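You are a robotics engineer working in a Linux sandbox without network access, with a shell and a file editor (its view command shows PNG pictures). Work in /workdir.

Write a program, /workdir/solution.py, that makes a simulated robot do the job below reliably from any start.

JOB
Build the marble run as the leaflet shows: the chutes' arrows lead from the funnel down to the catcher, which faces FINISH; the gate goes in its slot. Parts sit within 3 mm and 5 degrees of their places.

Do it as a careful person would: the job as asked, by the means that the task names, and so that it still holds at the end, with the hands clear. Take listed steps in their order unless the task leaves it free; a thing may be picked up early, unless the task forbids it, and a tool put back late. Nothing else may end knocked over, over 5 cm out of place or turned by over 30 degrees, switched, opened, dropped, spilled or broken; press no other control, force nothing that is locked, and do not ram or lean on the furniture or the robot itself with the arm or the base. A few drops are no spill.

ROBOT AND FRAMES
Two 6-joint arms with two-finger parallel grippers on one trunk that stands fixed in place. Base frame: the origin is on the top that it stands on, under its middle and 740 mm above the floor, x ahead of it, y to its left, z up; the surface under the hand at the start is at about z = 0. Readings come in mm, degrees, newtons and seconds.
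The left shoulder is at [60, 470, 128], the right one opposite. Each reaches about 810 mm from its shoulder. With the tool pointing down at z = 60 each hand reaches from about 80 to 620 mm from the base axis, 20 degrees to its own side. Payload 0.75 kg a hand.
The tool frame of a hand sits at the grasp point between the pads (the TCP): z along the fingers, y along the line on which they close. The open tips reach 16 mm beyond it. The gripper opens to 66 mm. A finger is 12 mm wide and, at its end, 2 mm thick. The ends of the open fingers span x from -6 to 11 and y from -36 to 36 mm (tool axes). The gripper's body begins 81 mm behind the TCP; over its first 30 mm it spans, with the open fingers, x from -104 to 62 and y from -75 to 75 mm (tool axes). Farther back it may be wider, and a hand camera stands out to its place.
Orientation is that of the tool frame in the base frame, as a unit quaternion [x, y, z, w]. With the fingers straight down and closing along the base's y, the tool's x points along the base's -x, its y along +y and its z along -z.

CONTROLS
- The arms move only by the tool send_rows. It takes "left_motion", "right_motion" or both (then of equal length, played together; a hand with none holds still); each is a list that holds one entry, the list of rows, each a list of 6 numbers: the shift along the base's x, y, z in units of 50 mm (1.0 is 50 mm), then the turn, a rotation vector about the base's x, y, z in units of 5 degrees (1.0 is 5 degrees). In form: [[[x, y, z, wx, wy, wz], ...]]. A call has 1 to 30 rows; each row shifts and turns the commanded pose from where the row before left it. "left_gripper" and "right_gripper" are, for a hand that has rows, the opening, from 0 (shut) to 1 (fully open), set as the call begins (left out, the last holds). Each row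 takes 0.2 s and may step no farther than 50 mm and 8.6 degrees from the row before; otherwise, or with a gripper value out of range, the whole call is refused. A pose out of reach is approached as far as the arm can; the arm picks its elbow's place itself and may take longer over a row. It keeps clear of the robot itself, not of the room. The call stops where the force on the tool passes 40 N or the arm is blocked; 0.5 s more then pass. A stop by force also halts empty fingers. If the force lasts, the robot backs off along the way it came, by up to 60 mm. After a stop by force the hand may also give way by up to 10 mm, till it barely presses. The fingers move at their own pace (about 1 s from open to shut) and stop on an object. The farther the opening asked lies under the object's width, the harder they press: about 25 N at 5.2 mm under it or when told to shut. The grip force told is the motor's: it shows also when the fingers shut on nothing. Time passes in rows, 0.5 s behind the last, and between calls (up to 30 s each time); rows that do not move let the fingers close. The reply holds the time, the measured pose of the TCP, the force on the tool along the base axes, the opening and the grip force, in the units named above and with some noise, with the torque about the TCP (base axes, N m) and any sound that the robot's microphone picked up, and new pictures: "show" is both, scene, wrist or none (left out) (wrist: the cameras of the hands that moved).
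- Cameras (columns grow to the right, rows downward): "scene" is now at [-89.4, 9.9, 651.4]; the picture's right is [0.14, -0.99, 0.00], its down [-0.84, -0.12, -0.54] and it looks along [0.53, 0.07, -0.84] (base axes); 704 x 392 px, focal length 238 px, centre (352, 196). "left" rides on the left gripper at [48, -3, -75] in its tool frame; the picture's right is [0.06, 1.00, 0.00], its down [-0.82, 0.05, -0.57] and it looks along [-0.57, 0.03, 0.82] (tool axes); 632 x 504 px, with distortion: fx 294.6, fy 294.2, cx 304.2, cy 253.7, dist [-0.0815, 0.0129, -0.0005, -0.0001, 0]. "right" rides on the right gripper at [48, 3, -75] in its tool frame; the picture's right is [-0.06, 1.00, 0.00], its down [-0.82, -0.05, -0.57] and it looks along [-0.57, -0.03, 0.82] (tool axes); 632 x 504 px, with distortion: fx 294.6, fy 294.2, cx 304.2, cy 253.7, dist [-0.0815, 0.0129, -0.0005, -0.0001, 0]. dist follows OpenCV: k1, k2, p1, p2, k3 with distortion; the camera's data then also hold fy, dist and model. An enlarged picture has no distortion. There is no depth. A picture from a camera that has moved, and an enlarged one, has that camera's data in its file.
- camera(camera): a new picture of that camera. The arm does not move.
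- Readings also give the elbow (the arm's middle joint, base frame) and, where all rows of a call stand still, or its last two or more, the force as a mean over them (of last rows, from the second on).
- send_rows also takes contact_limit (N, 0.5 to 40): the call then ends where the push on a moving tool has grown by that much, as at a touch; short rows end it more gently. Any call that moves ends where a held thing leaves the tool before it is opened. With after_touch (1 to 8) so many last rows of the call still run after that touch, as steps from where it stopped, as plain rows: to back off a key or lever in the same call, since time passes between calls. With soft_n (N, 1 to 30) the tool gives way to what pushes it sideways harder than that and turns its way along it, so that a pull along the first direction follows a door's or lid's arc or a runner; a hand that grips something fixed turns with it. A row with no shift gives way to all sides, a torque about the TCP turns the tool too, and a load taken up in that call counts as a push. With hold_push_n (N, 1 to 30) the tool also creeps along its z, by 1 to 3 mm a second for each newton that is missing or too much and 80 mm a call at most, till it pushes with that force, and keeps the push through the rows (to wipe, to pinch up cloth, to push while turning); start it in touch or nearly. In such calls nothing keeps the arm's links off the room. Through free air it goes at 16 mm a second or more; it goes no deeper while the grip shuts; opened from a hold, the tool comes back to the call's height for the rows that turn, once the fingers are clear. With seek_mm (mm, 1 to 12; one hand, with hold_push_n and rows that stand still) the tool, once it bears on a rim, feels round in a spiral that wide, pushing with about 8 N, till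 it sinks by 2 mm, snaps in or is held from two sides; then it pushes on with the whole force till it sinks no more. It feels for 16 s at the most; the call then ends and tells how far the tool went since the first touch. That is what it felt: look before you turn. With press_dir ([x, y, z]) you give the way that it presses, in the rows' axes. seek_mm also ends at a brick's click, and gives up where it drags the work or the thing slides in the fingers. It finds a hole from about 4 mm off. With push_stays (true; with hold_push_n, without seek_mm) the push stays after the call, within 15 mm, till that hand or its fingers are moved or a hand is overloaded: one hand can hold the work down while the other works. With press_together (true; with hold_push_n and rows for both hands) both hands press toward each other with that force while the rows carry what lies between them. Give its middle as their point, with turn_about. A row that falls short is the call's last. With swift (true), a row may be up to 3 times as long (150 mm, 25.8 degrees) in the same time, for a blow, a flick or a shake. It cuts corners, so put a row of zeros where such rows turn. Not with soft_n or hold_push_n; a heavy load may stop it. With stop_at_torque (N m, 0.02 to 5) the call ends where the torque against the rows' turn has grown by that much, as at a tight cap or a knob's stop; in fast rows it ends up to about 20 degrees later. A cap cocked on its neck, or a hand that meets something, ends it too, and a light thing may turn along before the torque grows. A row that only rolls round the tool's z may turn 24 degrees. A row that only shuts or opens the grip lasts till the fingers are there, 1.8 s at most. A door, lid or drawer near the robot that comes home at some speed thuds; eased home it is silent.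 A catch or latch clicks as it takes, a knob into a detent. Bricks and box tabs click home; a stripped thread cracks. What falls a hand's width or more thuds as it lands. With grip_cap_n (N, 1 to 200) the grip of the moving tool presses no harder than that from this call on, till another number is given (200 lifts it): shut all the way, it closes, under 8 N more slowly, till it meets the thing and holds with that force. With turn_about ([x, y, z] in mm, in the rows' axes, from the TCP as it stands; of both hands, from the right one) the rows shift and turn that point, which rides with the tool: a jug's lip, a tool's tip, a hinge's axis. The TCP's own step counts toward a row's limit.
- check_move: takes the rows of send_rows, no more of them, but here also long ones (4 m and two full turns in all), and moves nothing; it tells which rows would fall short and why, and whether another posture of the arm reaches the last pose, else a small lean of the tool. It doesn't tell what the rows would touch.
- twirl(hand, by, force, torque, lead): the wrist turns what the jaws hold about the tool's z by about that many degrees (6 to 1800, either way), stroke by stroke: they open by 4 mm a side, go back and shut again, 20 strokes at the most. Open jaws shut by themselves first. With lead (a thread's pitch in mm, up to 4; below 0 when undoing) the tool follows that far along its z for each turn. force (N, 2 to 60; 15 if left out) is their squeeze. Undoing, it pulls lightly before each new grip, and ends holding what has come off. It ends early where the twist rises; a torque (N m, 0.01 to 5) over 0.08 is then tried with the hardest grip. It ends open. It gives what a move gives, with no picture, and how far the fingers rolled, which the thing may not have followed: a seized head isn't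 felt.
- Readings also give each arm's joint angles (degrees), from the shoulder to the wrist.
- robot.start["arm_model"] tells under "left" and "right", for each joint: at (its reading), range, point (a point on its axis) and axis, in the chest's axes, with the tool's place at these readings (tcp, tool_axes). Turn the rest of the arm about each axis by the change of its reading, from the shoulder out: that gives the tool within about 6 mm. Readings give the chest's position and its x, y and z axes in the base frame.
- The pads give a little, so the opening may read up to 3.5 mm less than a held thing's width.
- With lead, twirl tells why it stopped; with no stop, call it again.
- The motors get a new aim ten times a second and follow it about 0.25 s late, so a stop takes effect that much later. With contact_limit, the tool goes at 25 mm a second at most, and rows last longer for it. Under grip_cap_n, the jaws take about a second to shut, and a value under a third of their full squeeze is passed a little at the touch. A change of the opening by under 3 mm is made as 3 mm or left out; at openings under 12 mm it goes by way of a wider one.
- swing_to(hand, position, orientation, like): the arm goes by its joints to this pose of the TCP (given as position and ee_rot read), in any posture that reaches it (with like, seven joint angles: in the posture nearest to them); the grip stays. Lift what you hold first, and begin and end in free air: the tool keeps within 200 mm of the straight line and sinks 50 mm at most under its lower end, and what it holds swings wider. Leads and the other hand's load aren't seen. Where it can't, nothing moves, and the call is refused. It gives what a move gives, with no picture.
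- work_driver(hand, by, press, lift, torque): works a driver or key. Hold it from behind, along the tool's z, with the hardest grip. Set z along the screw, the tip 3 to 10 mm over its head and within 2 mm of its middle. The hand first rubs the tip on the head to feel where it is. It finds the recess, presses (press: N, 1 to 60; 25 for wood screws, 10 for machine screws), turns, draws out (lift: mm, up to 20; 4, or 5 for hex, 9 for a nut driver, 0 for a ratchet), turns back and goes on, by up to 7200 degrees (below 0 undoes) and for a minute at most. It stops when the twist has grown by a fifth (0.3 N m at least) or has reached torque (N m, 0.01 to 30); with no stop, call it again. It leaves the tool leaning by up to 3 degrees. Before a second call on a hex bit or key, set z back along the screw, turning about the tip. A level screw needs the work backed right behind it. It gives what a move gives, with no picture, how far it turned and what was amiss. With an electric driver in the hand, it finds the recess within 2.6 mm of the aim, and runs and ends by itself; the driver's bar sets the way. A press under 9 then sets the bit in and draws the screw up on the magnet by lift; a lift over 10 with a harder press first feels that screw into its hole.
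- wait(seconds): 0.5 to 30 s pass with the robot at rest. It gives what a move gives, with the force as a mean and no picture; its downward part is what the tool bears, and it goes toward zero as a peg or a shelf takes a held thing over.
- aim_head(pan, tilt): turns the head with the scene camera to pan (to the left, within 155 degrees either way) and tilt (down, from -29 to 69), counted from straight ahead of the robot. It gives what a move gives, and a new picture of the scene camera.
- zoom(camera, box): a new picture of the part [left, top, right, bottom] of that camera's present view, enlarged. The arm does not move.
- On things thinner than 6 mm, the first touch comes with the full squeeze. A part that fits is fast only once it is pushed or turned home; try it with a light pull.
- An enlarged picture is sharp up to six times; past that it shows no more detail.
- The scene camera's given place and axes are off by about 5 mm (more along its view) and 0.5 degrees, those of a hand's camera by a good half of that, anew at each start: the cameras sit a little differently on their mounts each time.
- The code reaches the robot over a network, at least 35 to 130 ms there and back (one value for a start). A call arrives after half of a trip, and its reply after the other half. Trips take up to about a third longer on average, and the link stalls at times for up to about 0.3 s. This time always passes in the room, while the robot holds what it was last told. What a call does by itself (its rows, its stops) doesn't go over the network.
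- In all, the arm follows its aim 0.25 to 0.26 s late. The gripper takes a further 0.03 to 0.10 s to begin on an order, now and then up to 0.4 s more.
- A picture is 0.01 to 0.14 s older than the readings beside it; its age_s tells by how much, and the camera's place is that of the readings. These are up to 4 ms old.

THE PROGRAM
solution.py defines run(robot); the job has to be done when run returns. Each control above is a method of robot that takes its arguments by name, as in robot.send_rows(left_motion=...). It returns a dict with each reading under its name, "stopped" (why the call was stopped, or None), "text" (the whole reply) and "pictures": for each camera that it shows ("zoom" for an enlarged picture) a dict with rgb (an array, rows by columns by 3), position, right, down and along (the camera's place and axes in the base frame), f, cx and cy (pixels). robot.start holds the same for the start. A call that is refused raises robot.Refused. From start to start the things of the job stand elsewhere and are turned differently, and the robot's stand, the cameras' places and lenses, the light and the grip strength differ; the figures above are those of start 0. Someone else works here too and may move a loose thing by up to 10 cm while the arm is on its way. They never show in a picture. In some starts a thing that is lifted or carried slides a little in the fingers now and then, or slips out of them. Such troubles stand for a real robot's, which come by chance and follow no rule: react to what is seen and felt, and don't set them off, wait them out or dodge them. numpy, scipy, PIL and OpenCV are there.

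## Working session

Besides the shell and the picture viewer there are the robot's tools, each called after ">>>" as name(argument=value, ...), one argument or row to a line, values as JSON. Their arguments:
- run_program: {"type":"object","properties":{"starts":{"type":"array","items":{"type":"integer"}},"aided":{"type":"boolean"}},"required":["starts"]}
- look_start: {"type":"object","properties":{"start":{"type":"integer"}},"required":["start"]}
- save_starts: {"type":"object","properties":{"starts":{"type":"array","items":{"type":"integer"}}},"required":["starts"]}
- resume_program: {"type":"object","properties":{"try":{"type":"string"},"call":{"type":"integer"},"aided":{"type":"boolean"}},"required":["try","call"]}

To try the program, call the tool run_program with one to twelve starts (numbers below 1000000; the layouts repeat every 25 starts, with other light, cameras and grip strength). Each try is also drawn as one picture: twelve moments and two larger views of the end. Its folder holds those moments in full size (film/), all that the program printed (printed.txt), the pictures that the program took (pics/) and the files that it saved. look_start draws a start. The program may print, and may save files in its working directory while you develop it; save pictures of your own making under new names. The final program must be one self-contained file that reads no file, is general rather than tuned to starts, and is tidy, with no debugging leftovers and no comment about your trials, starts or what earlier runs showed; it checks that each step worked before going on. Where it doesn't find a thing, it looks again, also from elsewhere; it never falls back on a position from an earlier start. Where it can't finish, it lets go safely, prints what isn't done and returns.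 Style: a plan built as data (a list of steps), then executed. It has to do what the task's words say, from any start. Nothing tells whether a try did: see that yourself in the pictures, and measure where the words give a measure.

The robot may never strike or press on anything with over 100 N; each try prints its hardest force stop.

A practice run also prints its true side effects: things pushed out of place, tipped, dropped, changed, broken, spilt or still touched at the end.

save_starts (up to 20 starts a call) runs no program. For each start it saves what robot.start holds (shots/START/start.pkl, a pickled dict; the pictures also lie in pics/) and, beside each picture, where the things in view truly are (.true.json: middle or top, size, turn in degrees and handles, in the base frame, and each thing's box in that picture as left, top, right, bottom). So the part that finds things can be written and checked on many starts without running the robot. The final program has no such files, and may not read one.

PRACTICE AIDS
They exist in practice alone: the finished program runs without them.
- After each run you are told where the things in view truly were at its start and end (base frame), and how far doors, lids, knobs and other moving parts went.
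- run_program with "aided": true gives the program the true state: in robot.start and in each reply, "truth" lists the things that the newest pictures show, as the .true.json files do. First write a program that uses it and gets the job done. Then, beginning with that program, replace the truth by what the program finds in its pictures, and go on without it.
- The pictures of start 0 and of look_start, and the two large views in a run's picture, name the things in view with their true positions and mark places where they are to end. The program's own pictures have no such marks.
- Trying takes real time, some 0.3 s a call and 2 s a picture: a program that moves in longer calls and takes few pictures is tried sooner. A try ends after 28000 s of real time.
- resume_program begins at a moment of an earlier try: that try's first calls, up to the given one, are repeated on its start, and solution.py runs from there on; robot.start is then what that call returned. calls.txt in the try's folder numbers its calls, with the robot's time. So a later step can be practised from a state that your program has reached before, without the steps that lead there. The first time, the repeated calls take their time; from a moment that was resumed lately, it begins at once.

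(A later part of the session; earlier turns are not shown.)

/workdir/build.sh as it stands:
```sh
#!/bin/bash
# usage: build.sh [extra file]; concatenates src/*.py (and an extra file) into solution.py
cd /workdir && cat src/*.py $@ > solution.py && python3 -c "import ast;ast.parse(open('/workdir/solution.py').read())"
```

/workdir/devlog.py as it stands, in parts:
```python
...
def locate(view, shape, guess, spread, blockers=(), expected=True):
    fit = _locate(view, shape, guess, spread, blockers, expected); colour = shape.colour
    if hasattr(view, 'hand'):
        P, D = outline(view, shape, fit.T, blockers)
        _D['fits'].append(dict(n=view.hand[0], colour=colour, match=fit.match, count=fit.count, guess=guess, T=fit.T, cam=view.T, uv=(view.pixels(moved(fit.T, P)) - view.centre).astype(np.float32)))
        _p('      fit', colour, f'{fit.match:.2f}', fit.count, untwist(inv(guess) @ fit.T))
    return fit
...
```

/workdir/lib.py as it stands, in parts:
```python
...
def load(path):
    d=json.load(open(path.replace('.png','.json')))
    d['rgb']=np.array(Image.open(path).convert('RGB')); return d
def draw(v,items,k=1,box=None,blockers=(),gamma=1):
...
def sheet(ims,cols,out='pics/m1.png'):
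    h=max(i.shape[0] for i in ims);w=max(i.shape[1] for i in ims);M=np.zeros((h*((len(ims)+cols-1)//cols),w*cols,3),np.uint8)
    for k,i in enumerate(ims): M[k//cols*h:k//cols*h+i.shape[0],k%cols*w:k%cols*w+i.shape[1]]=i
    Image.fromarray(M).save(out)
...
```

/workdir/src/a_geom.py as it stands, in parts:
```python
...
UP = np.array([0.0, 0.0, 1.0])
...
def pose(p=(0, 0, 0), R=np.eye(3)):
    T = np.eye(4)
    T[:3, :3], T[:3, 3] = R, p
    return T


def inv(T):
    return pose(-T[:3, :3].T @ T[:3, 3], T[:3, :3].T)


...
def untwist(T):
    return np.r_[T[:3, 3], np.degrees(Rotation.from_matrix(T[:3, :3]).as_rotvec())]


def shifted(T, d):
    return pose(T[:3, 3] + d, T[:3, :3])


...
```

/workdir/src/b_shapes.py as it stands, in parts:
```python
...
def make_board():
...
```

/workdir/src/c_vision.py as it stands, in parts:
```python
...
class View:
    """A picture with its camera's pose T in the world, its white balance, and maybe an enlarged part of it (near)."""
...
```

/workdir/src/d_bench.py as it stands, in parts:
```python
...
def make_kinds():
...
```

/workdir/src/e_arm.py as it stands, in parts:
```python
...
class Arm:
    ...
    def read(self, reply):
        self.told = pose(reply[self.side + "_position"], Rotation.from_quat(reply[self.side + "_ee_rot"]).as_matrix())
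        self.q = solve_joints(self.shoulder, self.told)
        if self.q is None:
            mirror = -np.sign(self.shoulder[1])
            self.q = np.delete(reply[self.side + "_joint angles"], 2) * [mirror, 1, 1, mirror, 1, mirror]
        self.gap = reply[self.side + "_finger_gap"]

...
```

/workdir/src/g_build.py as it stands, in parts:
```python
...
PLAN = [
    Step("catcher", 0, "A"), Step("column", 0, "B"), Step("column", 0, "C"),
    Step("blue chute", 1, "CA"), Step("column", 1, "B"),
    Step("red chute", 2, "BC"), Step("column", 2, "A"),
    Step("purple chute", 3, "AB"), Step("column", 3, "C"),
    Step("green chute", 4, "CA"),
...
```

```bash
cd /workdir && sed -n 40,97p runs/038_start421/calls.txt | awk '{printf "%s:%s:%s ", $1,$2,substr($4,1,4)}'; echo; ls runs/038_start421/pics | grep png | sort -n | sed -n 36,95p | tr '\n' ' '
```

```text
40:116.2:send 41:118.1:send 42:124.1:send 43:128.9:send 44:131.4:send 45:132.9:send 46:134.8:send 47:140.0:send 48:142.3:send 49:143.8:send 50:146.1:send 51:147.3:send 52:148.7:send 53:150.4:send 54:157.6:send 55:164.0:send 56:166.4:send 57:168.1:send 58:170.0:send 59:173.9:send 60:176.1:send 61:178.2:send 62:179.4:send 63:180.7:send 64:182.5:send 65:188.2:send 66:190.9:send 67:192.6:send 68:194.7:send 69:201.4:send 70:203.8:send 71:205.2:send 72:207.4:send 73:209.5:send 74:211.4:send 75:213.9:send 76:216.1:send 77:218.0:send 78:220.5:send 79:222.6:send 80:224.5:send 81:227.1:send 82:229.2:send 83:231.1:send 84:232.8:send 85:235.3:send 86:237.4:send 87:238.9:send 88:245.4:send 89:247.9:send 90:249.7:send 91:250.6:send 92:252.0:send 93:253.7:send 94:256.7:send 95:263.2:send 96:264.2:aim_ 97:264.3:zoom 
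053_right.png 056_left.png 057_left.png 061_left.png 063_left.png 064_left.png 065_left.png 069_left.png 072_right.png 073_right.png 077_right.png 078_right.png 080_right.png 083_right.png 084_right.png 086_right.png 089_right.png 091_right.png 092_right.png 093_right.png 094_right.png 095_right.png 096_right.png 098_right.png 099_right.png 100_right.png 101_right.png 102_right.png 103_right.png 105_right.png 106_right.png 107_right.png 108_right.png 109_right.png 111_right.png 121_scene.png 122_zoom.png 123_zoom.png 124_zoom.png 125_zoom.png 126_zoom.png 127_zoom.png 128_zoom.png 129_zoom.png 130_zoom.png 131_zoom.png 132_zoom.png 133_zoom.png 134_zoom.png 135_zoom.png 136_zoom.png 137_zoom.png 138_right.png 140_right.png 143_right.png 144_right.png 145_right.png 149_right.png 151_left.png 152_left.png 
```

```bash
cd /workdir && python3 - <<'E'
import numpy as np, cv2, json
from PIL import Image
ims=[]
for n in (89,91,92,93,94,95,96,98,100,103,106,109):
    p=f'runs/038_start421/pics/{n:03d}_right.png'
    im=np.array(Image.open(p).convert('RGB'))[170:430,170:470]
    im=(255*(im/255.)**.8).astype(np.uint8).copy()
    cv2.putText(im,str(n),(5,18),0,.6,(255,255,255),2); ims.append(im)
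M=np.vstack([np.hstack(ims[i:i+4]) for i in range(0,12,4)])
Image.fromarray(M).save('pics/m1.png')
E
```

```text
(no output)
```

View /workdir/pics/m1.png

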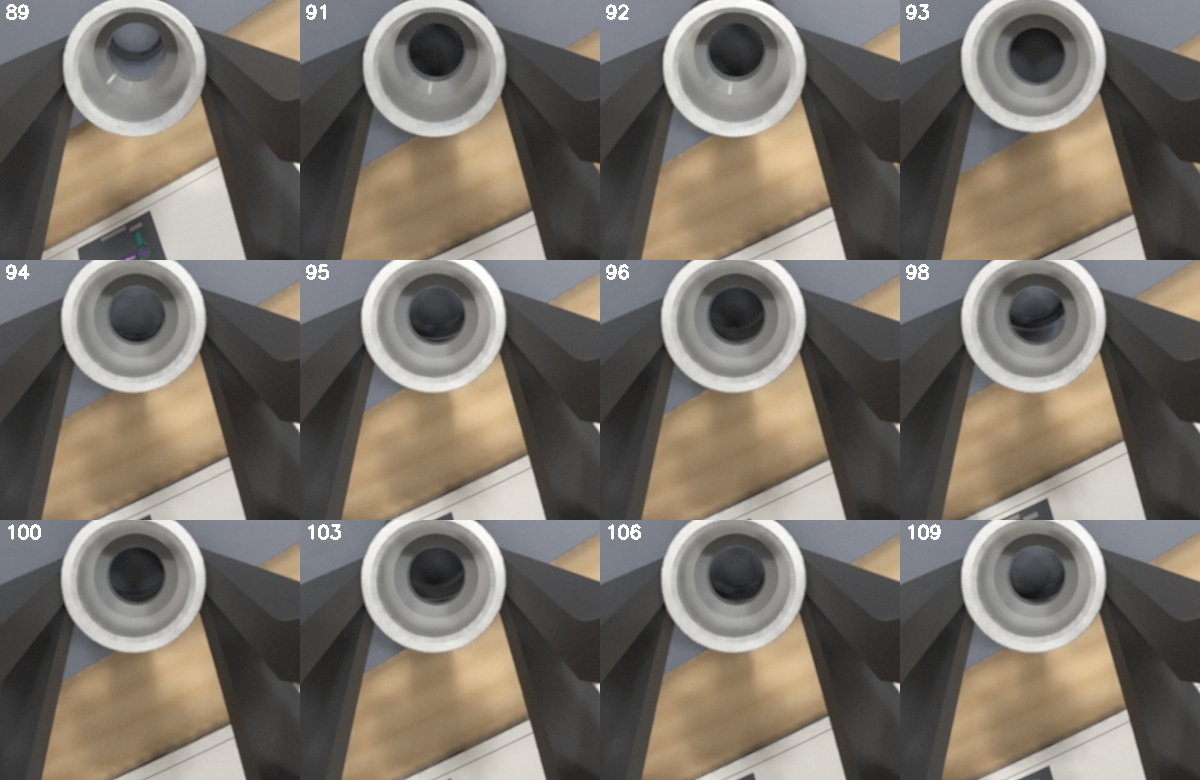

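```bash
cd /workdir && grep -n "truth" devlog.py | cut -c1-220; cat L; sed -n 30,100p devlog.py | cut -c1-210 | grep -n "line_up\|press_home\|sight_place\|sight_held"
```

```text
#!/bin/bash
# L start [pattern]: key lines of the newest log of that start
d=$(dirname $(ls runs/*_start$1/log.txt | tail -1)); grep -v "  fit " $d/log.txt | grep -E "${2:-TROUBLE|STOP|SLID|NOT|REPLAN|end|LOW|Error|SOUND|hand search}" | cut -c1-${W:-190}
42:_wrap(Builder, 'sight_held', _sh, lambda s, arm, view: _S.update(hold=arm.hold))
43:_wrap(Builder, 'sight_place', lambda s, r, t, *a: _S.update(place=r))
45:_wrap(Builder, 'line_up', lambda s, r, t, m, step, aside: _p('   lined up', _off(m.arm.tool @ m.arm.hold), 'hold', _hd(m.arm), 'place-belief', difference(_S['place'], m.put.T)[:3]))
47:_wrap(Builder, 'press_home', lambda s, r, t, m, *a: _p('   home' if r else '  NOT HOME', _off(m.arm.tool @ m.arm.hold)))
```

```bash
cd /workdir && ./build.sh devlog.py
```

```text
(no output)
```

>>> run_program(
  starts=[421],
)

```text
start 421: the program ran to its end; ended at 632 s after 241 calls; force stops 0; side effects: none; picture: runs/039_start421/film.png
truly, at the start (base frame, mm): tower column middle [280.0, -226.0, 20.0], turned -171.0 degrees; tower column middle [448.0, -236.0, 20.0], turned -63.0 degrees; tower column middle [85.0, -337.0, 20.0], turned 128.0 degrees; tower column middle [200.0, 140.0, 20.0], turned 82.0 degrees; tower column middle [130.0, -40.0, 20.0], turned -142.0 degrees; marble chute middle [329.0, 178.0, 20.0], turned -110.0 degrees; marble chute middle [360.0, -289.0, 20.0], turned 99.0 degrees; marble chute middle [548.0, 233.0, 20.0], turned 150.0 degrees; marble chute middle [499.0, -379.0, 20.0], turned 36.0 degrees; marble catcher middle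 [110.0, 205.0, 20.0], turned 170.0 degrees; start funnel middle [227.0, 345.0, 16.0], turned 100.0 degrees; start gate middle [181.0, -234.0, 7.0], turned -111.0 degrees; marble run board middle [335.0, -70.0, 16.0], turned -90.0 degrees; marble run leaflet middle [629.0, -70.0, 133.0], turned -90.0 degrees; gate rest middle [355.0, -495.0, 8.0], turned -90.0 degrees
truly, at the end (base frame, mm): tower column middle [305.0, -135.0, 43.0], turned 114.0 degrees; tower column middle [305.0, -135.0, 75.0], turned -49.0 degrees; tower column middle [306.0, -5.0, 107.0], turned 82.0 degrees; tower column middle [418.0, -71.0, 139.0], turned 68.0 degrees; marble chute middle [361.0, -38.0, 75.0], turned 150.0 degrees; marble chute middle [361.0, -103.0, 107.0], turned 30.0 degrees; marble chute middle [305.0, -70.0, 139.0], turned -90.0 degrees; marble chute middle [361.0, -38.0, 171.0], turned 150.0 degrees; marble catcher middle [288.0, -5.0, 43.0], turned -180.0 degrees; start funnel middle [417.0, -70.0, 199.0], turned -126.0 degrees; start gate middle [361.0, -38.0, 181.0], turned -30.0 degrees; long spacer middle [275.0, 660.0, 17.0], turned -90.0 degrees; medium spacer middle [275.0, 600.0, 12.0], turned -90.0 degrees; short spacer middle [275.0, 720.0, 6.0], turned -90.0 degrees; medium spacer middle [335.0, 660.0, 12.0], turned -90.0 degrees; short spacer middle [335.0, 600.0, 6.0], turned -90.0 degrees
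The marble run is built.
```

```bash
cd /workdir && ./build.sh && cmp solution.py bak/solution_6.py && W=200 ./L 421 'TROUBLE|STOP|SLID|NOT|lined|home|pressed|SEAT|MOVE|move' | head -50
```

```text
[ 41  126s] MOVE catcher(103,215,19) -> A0 left cost 1.0 (0.1,0.9) lean 0,0 plan 0s
[ 48  151s]    lined up [ 0.6 -0.2 14.4 -0.  -0.1 -0.1] hold [ 0.6  0.2 -1.6  0.3  0.1 -0.7] place-belief [-0.5  0.1 -0.2]
[ 49  153s]    pressed [0.1 0.1 4.6] F [ 2.2 -5.2 13.8]
[ 49  153s]    home [ 0.1 -0.2 -0.  -0.1 -0.2  0. ]
[ 52  158s] MOVE column(271,-217,20) -> B0 right cost 0.9 (0.1,0.8) lean 0,0 plan 1s
[ 59  184s]    lined up [ 0.5 -0.1 11.9 -0.2 -0.5 -0.1] hold [ 0.5 -0.1 -0.9  0.1 -0.5  0. ] place-belief [0.2 0.  0.3]
[ 60  186s]    pressed [-0.1  0.2  5. ] F [-0.3 -0.7 19.1]
[ 60  186s]    home [-0.1  0.5  0.2  0.2  0.   0.4]
[ 63  191s] MOVE column(76,-328,20) -> C0 right cost 1.5 (0.0,1.1) lean 20,20 plan 1s
[ 70  214s]    lined up [-0.5 -0.2 10.3 -0.3  0.3  0.1] hold [ 0.4 -0.1 -1.2 -0.1  2.3 -0. ] place-belief [0.2 0.7 0.5]
[ 71  216s]    pressed [-1.4  0.4  5.2] F [ 7.   3.8 16.7]
[ 71  216s]    home [-0.7  0.2  0.   0.3  0.5  0.2]
[ 74  220s] MOVE blue(322,187,19) -> CA1 left cost 1.0 (0.3,0.4) lean 10,10 plan 0s
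[ 83  252s]    lined up [ 0.2  0.4 12.5 -0.  -0.1 -0. ] hold [ 0.4 -0.1 -1.4 -0.3 -1.   0.4] place-belief [ 0.   0.6 -0.3]
[ 84  255s]    pressed [ 0.8 -0.9  5. ] F [ 1.7 -6.7 13.7]
[ 84  255s]    home [-1.   0.6  0.1  0.1 -0.1 -0. ]
[ 87  260s] MOVE column(438,-228,20) -> B1 right cost 1.5 (0.0,1.4) lean 10,10 plan 1s
[ 94  284s]    lined up [-0.  -0.5 13.6 -0.   0.4  0.2] hold [ 0.7 -0.1 -1.4 -0.1  0.2 -0. ] place-belief [-0.2  0.   0.3]
[ 95  286s]    pressed [-0.3 -1.1  5. ] F [ 2.3  2.1 17.6]
[ 95  286s]    home [-0.6 -0.3  0.3  0.   0.4  0.2]
[ 98  291s] MOVE red(351,-281,19) -> BC2 right cost 0.1 (0.1,0.0) lean 0,0 plan 0s
[107  316s]    lined up [ 0.1 -0.4 11.3  0.2  0.2 -0.2] hold [ 0.3 -0.   1.1  0.3 -1.3 -0. ] place-belief [ 0.2 -0.   0.1]
[108  319s]    pressed [ 0.6 -0.2  5. ] F [ 2.6  3.3 13.3]
[108  319s]    home [-0.1 -0.3  0.  -0.1 -0.2 -0.2]
[111  324s] MOVE column(192,149,20) -> A2 left cost 1.7 (0.0,1.7) lean 0,0 plan 1s
[118  349s]    lined up [-0.9 -0.3 14.7 -0.1  0.2  0. ] hold [-1.7  0.1 -0.9  0.2  1.2 -0. ] place-belief [ 0.4 -0.5  0.5]
[119  352s]    pressed [-0.1 -0.4  4.1] F [ 1.1 -0.1 10.4]
[119  352s]    home [ 0.4  0.3 -0.7  0.2  0.5 -0.2]
[122  356s] MOVE purple(542,241,19) -> STAGE [121.2  95. ] t0 left cost 7.4 (0.1,0.1) lean 0,0 plan 1s
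[129  380s]    pressed [0.7 0.4 3.1] F [ 2.5  2.  16.2]
[132  384s] MOVE purple(122,95,20) -> AB3 right cost 0.1 (0.1,0.0) lean 0,0 plan 0s
[141  412s]   SLID [-0.1  0.  -4.3  0.2 -4.2 -0.2] gap 21.0
[143  418s]    lined up [ 0.3 -0.1 12.8  0.1  0.1 -0.1] hold [-0.8 -0.1  6.7  0.2  3.2 -0. ] place-belief [ 0.5  0.  -0.1]
[144  421s]    pressed [0.6 0.8 4.7] F [ 2.6  5.1 16.3]
[144  421s]    home [-0.4 -0.1 -0.7  0.2  0.2  0.1]
[147  426s] MOVE column(122,-30,20) -> C3 right cost 1.8 (0.0,1.7) lean 10,10 plan 1s
[154  449s]    lined up [-0.6  0.4 12.7  0.  -0.2 -0.1] hold [-0.3 -0.1 -0.   0.  -0.1  0. ] place-belief [0.4 0.4 0. ]
[155  452s]    pressed [-0.1  0.3  5.5] F [11.2 10.5  5.3]
[155  452s]    home [-0.7  0.2  0.2  0.7  0.3  0.1]
[158  457s] MOVE green(489,-372,19) -> CA4 right cost 4.5 (1.9,1.3) lean 20,20 plan 0s
[164  478s]   SLID [  2.7   0.1  -7.1  -0.  -10.5  -0.3] gap 26.9
[167  488s]    lined up [ 0.5 -0.5 11.8 -0.   0.  -0.2] hold [ 1.  -0.   6.3  0.3 11.   0.3] place-belief [ 0.7 -1.7 -1.2]
[168  492s]    pressed [-0.4 -0.7  8.4] F [ 4.6 11.   4.1]
[169  495s]    pressed [ 0.3  1.7 15.9] F [ 4.6 11.   6.5]
[169  495s]    home [ 0.6 -0.3  0.9 -2.4  0.3 -0.4]
[172  501s] MOVE gate(172,-225,7 t90) -> STAGE [ 131.4 -204.8] t90 right cost 9.1 (0.0,0.4) lean 15,15 plan 1s
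[183  529s]    pressed [0.7 2.3 3.8] F [ 1.3 -0.9 16.4]
[187  535s] MOVE gate(128,-187,8 t89) -> CA4 left cost 1.7 (0.0,1.3) lean 34,55 plan 0s
[200  566s]    lined up [ 0.5 -0.2 16.9 -0.  -0.1  0.1] hold [-0.6  0.  -1.2 -0.1 -0.4 -0.2] place-belief [-0.1 -1.1 -0.7]
[201  569s]    pressed [ 1.3 -0.3  5.4] F [-2.2 -2.5  9.6]
```

```bash
cd /workdir && cat lib.py | head -30; sed -n 1,75p src/c_vision.py | cut -c1-150 | head -80; sed -n 158,200p src/d_bench.py
```

```text
import json,pickle,glob
from PIL import Image
for f in ('a_geom','b_shapes','c_vision','d_bench','e_arm','f_plan','g_build'): exec(open(f'/workdir/src/{f}.py').read())
np.set_printoptions(precision=2,suppress=True,linewidth=200)
def load(path):
    d=json.load(open(path.replace('.png','.json')))
    d['rgb']=np.array(Image.open(path).convert('RGB')); return d
def draw(v,items,k=1,box=None,blockers=(),gamma=1):
    im=cv2.resize((255*(v.rgb/255.)**gamma).astype(np.uint8),None,fx=k,fy=k,interpolation=cv2.INTER_CUBIC).copy()
    for sh,T in items:
        P,D=outline(v,sh,T,blockers)
        if len(P)<1: continue
        uv,n,_=linearised(v,T,P,D);off,m=v.nearest_edges(uv,n,2)
        for p,g in zip(uv,(abs(off)<1.1)&(m>2)): cv2.circle(im,tuple(int(x) for x in np.round((p+.5)*k-.5)),1,(0,255,255) if g else (255,0,255),-1)
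    if box is not None: im=im[max(0,int(box[1]*k)):int(box[3]*k),max(0,int(box[0]*k)):int(box[2]*k)]
    return im
def crop(v,sh,T,size=400,**kw):
    uv=v.pixels(moved(T,sh.corners()));c=(uv.min(0)+uv.max(0))/2;h=(uv.max(0)-uv.min(0)).max()/2*1.1+4;k=size/2/h
    im=draw(v,[(sh,T)],k,**kw);return cv2.getRectSubPix(im,(size,size),tuple(c*k))
def sheet(ims,cols,out='pics/m1.png'):
    h=max(i.shape[0] for i in ims);w=max(i.shape[1] for i in ims);M=np.zeros((h*((len(ims)+cols-1)//cols),w*cols,3),np.uint8)
    for k,i in enumerate(ims): M[k//cols*h:k//cols*h+i.shape[0],k%cols*w:k%cols*w+i.shape[1]]=i
    Image.fromarray(M).save(out)
def toolpose(r,h): return pose(r[h+'_position'],Rotation.from_quat(r[h+'_ee_rot']).as_matrix())
def mosaic(tiles):
    v=View(tiles[0]);v.rgb=np.vstack([np.hstack([t['rgb'] for t in tiles[4*j:4*j+4]]) for j in range(4)]);return v
# ---------------------------------------------------------------- pictures and model fitting

HUES = {"red": (350, 17), "yellow": (42, 64), "green": (115, 160), "teal": (162, 198), "blue": (212, 248),
        "purple": (252, 295)}
PLATE_TINT = np.array([0.965, 1.0, 1.075])


def grown(mask, pixels):
    return cv2.dilate(mask.astype(np.uint8), np.ones((2 * int(pixels) + 1,) * 2, np.uint8)) > 0


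def opened(mask, pixels):
    return cv2.morphologyEx(mask.astype(np.uint8), cv2.MORPH_OPEN, np.ones((pixels, pixels), np.uint8)) > 0


def distances(mask):
    return cv2.convertScaleAbs(np.minimum(cv2.distanceTransform((~mask).astype(np.uint8), cv2.DIST_L2, 3), 64), alpha=4)


class View:
    """A picture with its camera's pose T in the world, its white balance, and maybe an enlarged part of it (near)."""

    def __init__(self, picture, gain=np.ones(3)):
        self.rgb, self.gain = np.asarray(picture["rgb"]), gain
        u, _, vt = np.linalg.svd(np.array([picture[k] for k in ("right", "down", "along")]).T)
        self.told = self.T = pose(picture["position"], u @ vt)
        self.f = np.array([picture["f"], picture.get("fy", picture["f"])])
        self.centre = np.array([picture["cx"], picture["cy"]]) - 0.5
        self.dist = np.array(picture.get("dist", np.zeros(5)), float)
        self.blockers, self.cache, self.near = [], {}, self

    @property
    def size(self):
        return np.array(self.rgb.shape[1::-1])

    @property
    def image(self):
        if "image" not in self.cache:
            self.cache["image"] = cv2.GaussianBlur(16 * np.sqrt(self.rgb.astype(np.float32) + 8), (0, 0), 0.7)
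        return self.cache["image"]

    def around(self, P, margin):
        """The part of the picture that shows the points P and what is within margin of them."""
        offsets = margin * np.array(list(itertools.product((-1, 1), repeat=3)))
        uv = self.pixels((np.reshape(P, (-1, 1, 3)) + offsets).reshape(-1, 3))
        low = np.clip(uv.min(0), 0, self.size - 16).astype(int)
        high = np.clip(uv.max(0), low + 16, self.size).astype(int)
        part = copy.copy(self)
        part.rgb, part.centre, part.cache = self.rgb[low[1]:high[1], low[0]:high[0]], self.centre - low, {}
        return part

    def balance(self, board, blockers):
        """Set the white balance by the grey plate of the board, which is at that pose."""
        P = moved(board, list(itertools.product(range(-90, 91, 10), range(-90, 91, 10), [PLATE])))
        u, v = np.rint(self.pixels(P[self.sees(P, blockers)])).astype(int).T
        rgb = self.rgb[v, u] + 1.0
        if len(rgb) > 20:
            self.gain, self.cache = PLATE_TINT / np.median(rgb / rgb[:, 1:2], axis=0), {}

    def pixels(self, P):
        x, y, z = moved(inv(self.T), P).T
        x, y = x / np.maximum(z, 1), y / np.maximum(z, 1)
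        k1, k2, p1, p2, k3 = self.dist
        r = np.minimum(x * x + y * y, 3)
        g = 1 + r * (k1 + r * (k2 + r * k3))
        uv = np.c_[x * g + 2 * p1 * x * y + p2 * (r + 2 * x * x), y * g + p1 * (r + 2 * y * y) + 2 * p2 * x * y]
        return np.clip(uv * self.f + self.centre, -9999, 9999)

    def on_level(self, uv, z):
        """Where the rays through pixels uv meet the level z."""
        xy = ((np.reshape(uv, (-1, 1, 2)) - self.centre) / self.f).astype(float)
        rays = np.c_[cv2.undistortPoints(xy, np.eye(3), self.dist)[:, 0], np.ones(len(xy))] @ self.T[:3, :3].T
        return self.T[:3, 3] + rays * (z - self.T[2, 3]) / np.minimum(rays[:, 2:], -1e-3)

    def scale(self, p):
def pixels_of(mask, stride):
    return stride * np.argwhere(mask[::stride, ::stride])[:, ::-1]


def sight(view, kind, guesses, blockers=()):
    """The best fit of a part near one of the guesses (pose, spread); a later, different one has to be much better."""
    best = None
    for T, spread in guesses:
        local = view.around(moved(T, kind.middle), kind.radius + 3 * max(spread[:3]) + 6)
        fit = locate(local, kind.shape, T, np.array(spread), blockers)
        best = best or fit
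        margin = min(0.02 + 0.015 * np.linalg.norm(difference(fit.T, best.T)), 0.12)
        if fit.match * min((fit.count + 1) / (best.count + 1), 1) > best.match + margin:
            best = fit
        if best.match > 0.8:
            break
    return best


class Bench:
    """What stands where. The world frame is the base frame, set level on the top by the sight of the board."""

    def __init__(self, kinds):
        self.kinds, self.parts, self.clutter = kinds, [], Shape()
        self.board_shape, self.leaflet_shape, self.robot_shape = make_board(), make_leaflet(), make_robot()
        self.board = self.leaflet = self.view = self.top = None
        self.base, self.wall, self.vacated = np.eye(4), np.inf, []

    def fixtures(self):
        return [(self.robot_shape, self.base)] + [(self.leaflet_shape, self.leaflet)] * (self.leaflet is not None)

    def loose(self, name=None):
        return [part for part in self.parts if not part.seated and name in (None, part.kind.name)]

    def structure(self, parts=None):
        """Those parts, or else the board with all that is built on it, in the board's frame."""
        shape = Shape()
        if not parts:
            shape.include(self.board_shape, np.eye(4))
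        for part in parts or [part for part in self.parts if part.seated]:
            shape.include(part.kind.shape, inv(self.board) @ part.T)
        return shape
```

```bash
cd /workdir && cat > t70.py <<'E'
exec(open('lib.py').read())
kinds=make_kinds();col=kinds['column'];board=make_board();B=pose((335,-70,0))
goal=B@PLAN[2].goal()
def fitall(run,ns,side='right'):
    out=[];last=None
    for n in ns:
        v=View(load(f'{run}/pics/{n:03d}_{side}.png'))
        if last is None: g=B;sp=np.array([15,15,8,3,3,3.])
        else: g=last;sp=np.array([4,4,4,1,1,1.])
        mount=np.eye(4)
        # column guess: on the ray through its usual place
        best=None
        for dz in (0,12,25,45):
            T=(last if last is not None else B)@inv(B)@shifted(goal,dz*UP)
            f=locate(v,col.shape,T,np.array([12,12,10,8,8,1.]) if last is None else np.array([5,5,8,8,8,1.]),[])
            if best is None or f.match>best.match: best=f
        fb=max((locate(v,board,g,sp*s,[(col.shape,best.T)]) for s in (1,.5,.25)),key=lambda f:f.match)
        fb=locate(v,board,fb.T,np.array([1.5,1.5,1.5,.3,.3,.3]),[(col.shape,best.T)])
        last=fb.T
        place=fb.T@inv(B)@goal
        rel=inv(fb.T)@best.T
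        print(n,'board %.2f n%d'%(fb.match,fb.count),untwist(inv(B)@fb.T),'| col %.2f'%best.match,'foot',rel[:3,3]-(inv(B)@goal)[:3,3],'axis',np.degrees(rel[:2,2]))
        out.append(draw(v,[(board,fb.T),(col.shape,best.T)],1,gamma=.8,blockers=[]))
    return out
import sys
ims=fitall('runs/038_start421',[89,91,92,93,94,95,96,98,99,100,101,102,103,105,106,107,108,109])
sheet([ims[2],ims[3],ims[4],ims[5]],2)
E
python3 t70.py
```

```text
89 board 0.64 n297 [ 5.26 -3.13 -8.39 -0.83 -1.9   1.86] | col 0.79 foot [ 1.15  0.58 62.86] axis [ 0.15 -4.45]
91 board 0.66 n228 [ 3.29 -2.82 -7.86 -1.08 -1.76  2.19] | col 0.78 foot [-1.09 -0.44  8.04] axis [ 0.67 -0.83]
92 board 0.66 n224 [ 3.33 -3.13 -7.9  -1.08 -1.94  2.16] | col 0.83 foot [1.37 1.4  9.09] axis [-1.48 -1.8 ]
93 board 0.64 n201 [ 3.09 -3.01 -8.17 -1.08 -1.75  2.2 ] | col 0.94 foot [-0.01 -0.27  5.08] axis [-6.68  3.38]
94 board 0.57 n265 [ 3.7  -2.91 -7.86 -1.   -1.85  2.12] | col 0.66 foot [ 0.62  1.89 -1.35] axis [-1.17 -4.03]
95 board 0.66 n220 [ 3.31 -3.15 -7.81 -1.01 -1.93  2.15] | col 0.74 foot [ 1.13  0.57 13.29] axis [-0.67 -0.87]
96 board 0.67 n202 [ 3.21 -3.16 -7.98 -1.04 -1.86  2.17] | col 0.93 foot [ 5.18 -2.7   7.65] axis [-5.78  3.66]
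98 board 0.65 n247 [ 3.86 -3.03 -8.01 -1.   -2.1   2.05] | col 0.75 foot [ 3.39  0.88 22.09] axis [-0.7  -0.52]
99 board 0.64 n220 [ 3.63 -3.09 -7.75 -1.06 -1.93  2.15] | col 0.94 foot [ 2.72 -1.95 13.22] axis [-6.12  3.88]
100 board 0.65 n192 [ 3.27 -3.04 -7.79 -1.02 -1.82  2.2 ] | col 0.74 foot [0.16 3.04 6.98] axis [-2.36 -2.87]
101 board 0.62 n240 [ 4.1  -3.14 -7.94 -0.9  -2.15  2.05] | col 0.93 foot [ 3.97 -0.76 22.92] axis [-5.28  4.06]
102 board 0.67 n230 [ 3.54 -3.09 -7.91 -1.01 -1.94  2.15] | col 0.73 foot [ 3.01  0.33 13.17] axis [-2.18 -2.05]
103 board 0.64 n210 [ 3.4  -3.12 -7.85 -1.06 -1.87  2.18] | col 0.71 foot [ 1.21 -1.18  8.36] axis [1.25 0.63]
105 board 0.60 n235 [ 3.84 -3.16 -7.91 -0.91 -1.91  2.09] | col 0.62 foot [-2.64  1.88 16.7 ] axis [ 5.86 -4.34]
106 board 0.66 n224 [ 3.51 -3.13 -7.87 -1.05 -1.84  2.16] | col 0.76 foot [-0.5   0.09 13.48] axis [-0.31 -0.31]
107 board 0.65 n217 [ 3.54 -3.04 -7.68 -1.   -1.84  2.14] | col 0.95 foot [ 2.2  -1.93 12.91] axis [-6.04  3.97]
108 board 0.64 n189 [ 3.46 -3.02 -7.76 -1.02 -1.8   2.22] | col 0.93 foot [ 2.85 -1.15  6.88] axis [-6.87  3.79]
109 board 0.55 n287 [ 4.02 -2.93 -7.53 -0.98 -1.83  2.12] | col 0.71 foot [ 3.96 -0.95  0.23] axis [-2.66 -0.85]
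```

View /workdir/pics/m1.png

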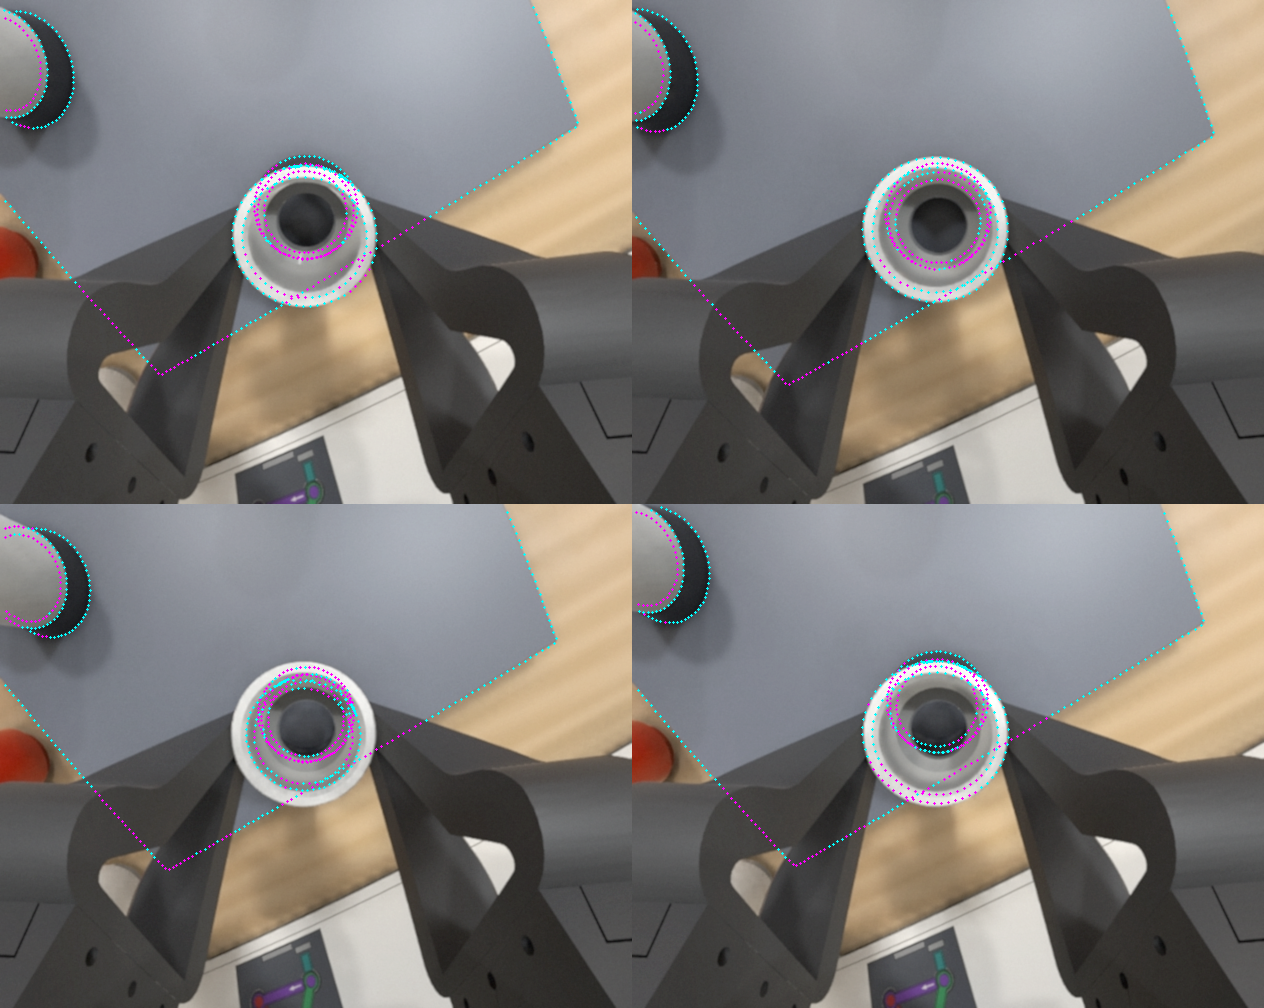

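```bash
cd /workdir && cat state.py; sed -n 95,293p src/c_vision.py | grep -n "^def \|^class " ; sed -n '/^def refine/,$p' src/c_vision.py; grep -n "def squared" -A12 src/d_bench.py
```

```text
from lib import *
from show import open_run
class R:
    def __init__(s,n): s.start=pickle.load(open(f'shots/{n}/start.pkl','rb'))
def restore(start,k=-1,scene=None):
    run,D,files=open_run(start);S=D['states'][k];B=Builder(R(int(run.split('start')[1])%25));b=B.bench
    sc=[s for s in D['scenes'] if s[0]<=S['n']][-1] if scene is None else D['scenes'][scene]
    _,_,b.board,b.leaflet,b.top,b.wall,parts=sc;b.base=S['base']
    b.parts=[Part(b.kinds[n],T,s) for n,T,s in (S['parts'] if scene is None else parts)]
    for st in PLAN:
        for p in b.parts:
            if p.seated and p.kind.name==st.kind and np.linalg.norm((b.board@st.goal()-p.T)[:3,3])<2: B.done[st]=p
    for a,d in zip(B.arms,S['arms']): a.__dict__.update(d);a.q=a.park.astype(float)
    return B
53:class Fit:
60:def outline(view, shape, T, blockers=()):
67:def linearised(view, T, P, D):
77:def refine(view, shape, T, guess, spread, blockers=(), reaches=(4, 3, 2, 2)):
98:def sparse_outline(view, T, P, D, count):
105:def merits(view, uv, ways, tolerance, colour):
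114:def likeliest(view, shape, T, spread, blockers, keep=3, tries=1500):
135:def colour_test(view, shape, guess, blockers, expected):
160:def locate(view, shape, guess, spread, blockers=(), expected=True):
172:def search(view, shape, seeds, turns, colour, step, keep):
def refine(view, shape, T, guess, spread, blockers=(), reaches=(4, 3, 2, 2)):
    """Pull the shape's edges onto the picture's; the pose is held to guess within spread."""
    prior = 1 / np.square(spread)
    for turn, reach in enumerate(reaches):
        if turn % 2 == 0:
            P, D = outline(view, shape, T, blockers)
        if len(P) < 12:
            return Fit(T)
        uv, normals, J = linearised(view, T, P, D)
        J = np.einsum("nij,ni->nj", J, normals)
        offset, strength = view.nearest_edges(uv, normals, reach)
        away, step = untwist(inv(guess) @ T), np.zeros(6)
        for tolerance in np.geomspace(0.7 * reach, 0.8, 5):
            weight = 0.5 * np.clip((strength - 1.5) / 5, 0, 1) / (1 + ((offset - J @ step) / tolerance) ** 2) ** 2
            information = (J.T * weight) @ J
            step = np.linalg.solve(information + np.diag(prior), (J.T * weight) @ offset - prior * away)
        T = T @ twist(step)
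    matched = np.clip(strength - 1.5, 0, 1) * np.exp(-((offset - J @ step) / 1.1) ** 4)
    return Fit(T, matched.mean(), len(P), information)


def sparse_outline(view, T, P, D, count):
    """Some of the outline's points: them, their pixels, their edge directions (0 to 7) and their pixels' motion."""
    chosen = np.linspace(0, len(P) - 1, min(len(P), count)).astype(int)
    uv, normals, J = linearised(view, T, P[chosen], D[chosen])
    return P[chosen], uv, np.round(np.arctan2(normals[:, 1], normals[:, 0]) * 8 / np.pi).astype(int) % 8, J


def merits(view, uv, ways, tolerance, colour):
    """How near each of several outlines runs to edges of the right direction and to the colour."""
    u, v = np.clip(np.rint(uv), 0, view.size - 1).astype(int).transpose(2, 0, 1)
    merit = np.maximum(1 - view.edge_distances()[ways, v, u] / (4 * tolerance), 0)
    if colour:
        merit = (merit + 0.4) / 1.4 * np.maximum(1 - view.distance_to(colour)[v, u] / (8 * tolerance + 16), 0.1)
    return np.where(((uv >= 0) & (uv < view.size)).all(2), merit, 0.3).mean(1)


def likeliest(view, shape, T, spread, blockers, keep=3, tries=1500):
    """Of many poses within spread of T, those whose outline lies best on edges."""
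    P, D = outline(view, shape, T, blockers)
    if len(P) < 12:
        return []
    _, uv, ways, J = sparse_outline(view, T, P, D, 140)
    J, spread, rng = J.reshape(-1, 6).T, np.array(spread, float), np.random.default_rng(0)
    tolerance = np.clip(0.35 * np.sqrt(np.mean(np.square(J.T * spread)) * 6), 2.5, 16)
    X = np.vstack([np.zeros(6), rng.normal(size=(tries, 6)) * spread])
    for shrink in (0.4, 0.2, 0.1, 0.05, None):
        merit = merits(view, uv + (X @ J).reshape(len(X), -1, 2), ways, tolerance, shape.colour)
        order, best = np.argsort(0.002 * np.square(X / spread).sum(1) - merit)[:200], []
        while len(order) and len(best) < (8 if shrink else keep):
            best.append(order[0])
            order = order[np.sqrt(np.square((X[order] - X[order[0]]) @ J).mean(1)) > 0.5 * tolerance]
        if shrink:
            X = np.vstack([X[best], np.repeat(X[best], 70, 0) + rng.normal(size=(70 * len(best), 6)) * spread * shrink])
            tolerance = max(0.65 * tolerance, 2.5)
    return [T @ twist(X[k]) for k in best]


def colour_test(view, shape, guess, blockers, expected):
    """A function that tells, from 0 to 1, how well the shape's colour fills its silhouette at a pose and ends there.

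    White is all about, so it counts for less; what is not expected near guess needs more of its colour.
    """
    middle = moved(guess, shape.corners().mean(0))
    distance, scale, mask = np.linalg.norm(middle - view.T[:3, 3]), view.scale(middle), view.mask(shape.colour)
    covered = alike = np.zeros(mask.shape, bool)
    for other, T in [*view.blockers, *blockers]:
        covered = covered | view.silhouette(other, T, distance)
        if other.colour in (shape.colour, None):
            alike = alike | view.silhouette(other, T)
    covered, alike = grown(covered, 1), grown(alike, 2)
    enough, fine = (0.2, 0.0 if expected else 0.6) if shape.colour == "white" else (0.6, 1.5)

    def test(T):
        silhouette = view.silhouette(shape, T)
        inside = silhouette & ~covered
        band = grown(silhouette, 4 * scale + 2) & ~grown(silhouette, 0.3 * scale + 1) & ~covered & ~alike
        fill, spill = ((mask & area).sum() / (area.sum() + 1) for area in (inside, band))
        return min(fill / enough * (3 if expected else 1), 1) * max(1 - fine * spill, 0)

    return test


def locate(view, shape, guess, spread, blockers=(), expected=True):
    """The best fit of a shape that lies within about spread (in its own frame) of guess."""
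    starts = [guess] + likeliest(view, shape, guess, spread, blockers)
    fits = [refine(view, shape, T, guess, spread, blockers) for T in starts]
    if shape.colour:
        test = colour_test(view, shape, guess, blockers, expected)
        for fit in fits:
            fit.match *= test(fit.T) * (fit.count >= 25)
    most = max(max(fit.count for fit in fits), 1)
    return max(fits, key=lambda fit: fit.match * (fit.count / most) ** 0.5)


def search(view, shape, seeds, turns, colour, step, keep):
    """Try the shape, posed by each of turns, at each of the seed points: the best poses that differ."""
    seeds = np.unique(np.c_[np.round(seeds[:, :2] / step) * step, seeds[:, 2]], axis=0)
    if not len(seeds):
        return []
    width = 0.2 * np.linalg.norm(seeds.mean(0) - view.T[:3, 3])
    cells, found = np.floor((seeds - seeds.min(0)) / [width, width, 1]), []
    hull = np.vstack([moved(turn, shape.corners()) for turn in turns])
    hull = hull[ConvexHull(hull).vertices]
    radius = np.linalg.norm(hull, axis=1).max()
    for cell in np.unique(cells, axis=0):
        here = seeds[(cells == cell).all(1)]
        middle = here.mean(0)
        local = view.around(middle + hull, abs(here - middle).max() + 10)
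        for turn in turns:
            T = shifted(turn, middle)
            P, _, ways, _ = sparse_outline(local, T, *shape.visible_edges(moved(inv(T), view.T[:3, 3])), 90)
            uv = local.pixels((moved(turn, P) + here[:, None]).reshape(-1, 3)).reshape(len(here), -1, 2)
            merit = merits(local, uv, ways, max(1.3 * step * view.scale(middle), 3), colour)
            for _ in range(keep if len(turns) == 1 else 1):
                best = here[merit.argmax()]
                found.append((merit.max(), shifted(turn, best)))
                merit[np.linalg.norm(here - best, axis=1) < radius] = 0
    poses = []
    for merit, T in sorted(found, key=lambda f: -f[0]):
        if len(poses) < keep and merit > 0.25 and all(np.linalg.norm(difference(T, other)) > 16 for other in poses):
            poses.append(T)
    return poses
26:    def squared(self, hold):
27-        """A part's pose in the tool frame, less the shifts and turns that the pads leave no room for."""
28-        return twist(untwist(hold @ self.T) * [1, 0, 1, 0, 1, 0]) @ inv(self.T)
29-
30-
31-@dataclass(eq=False)
32-class Kind:
33-    """A sort of part: rests are the ways it can lie, the usual one first; twins are turns that leave it the same."""
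34-    name: str
35-    shape: Shape
36-    rests: list
37-    twins: list
38-    grips: list
```

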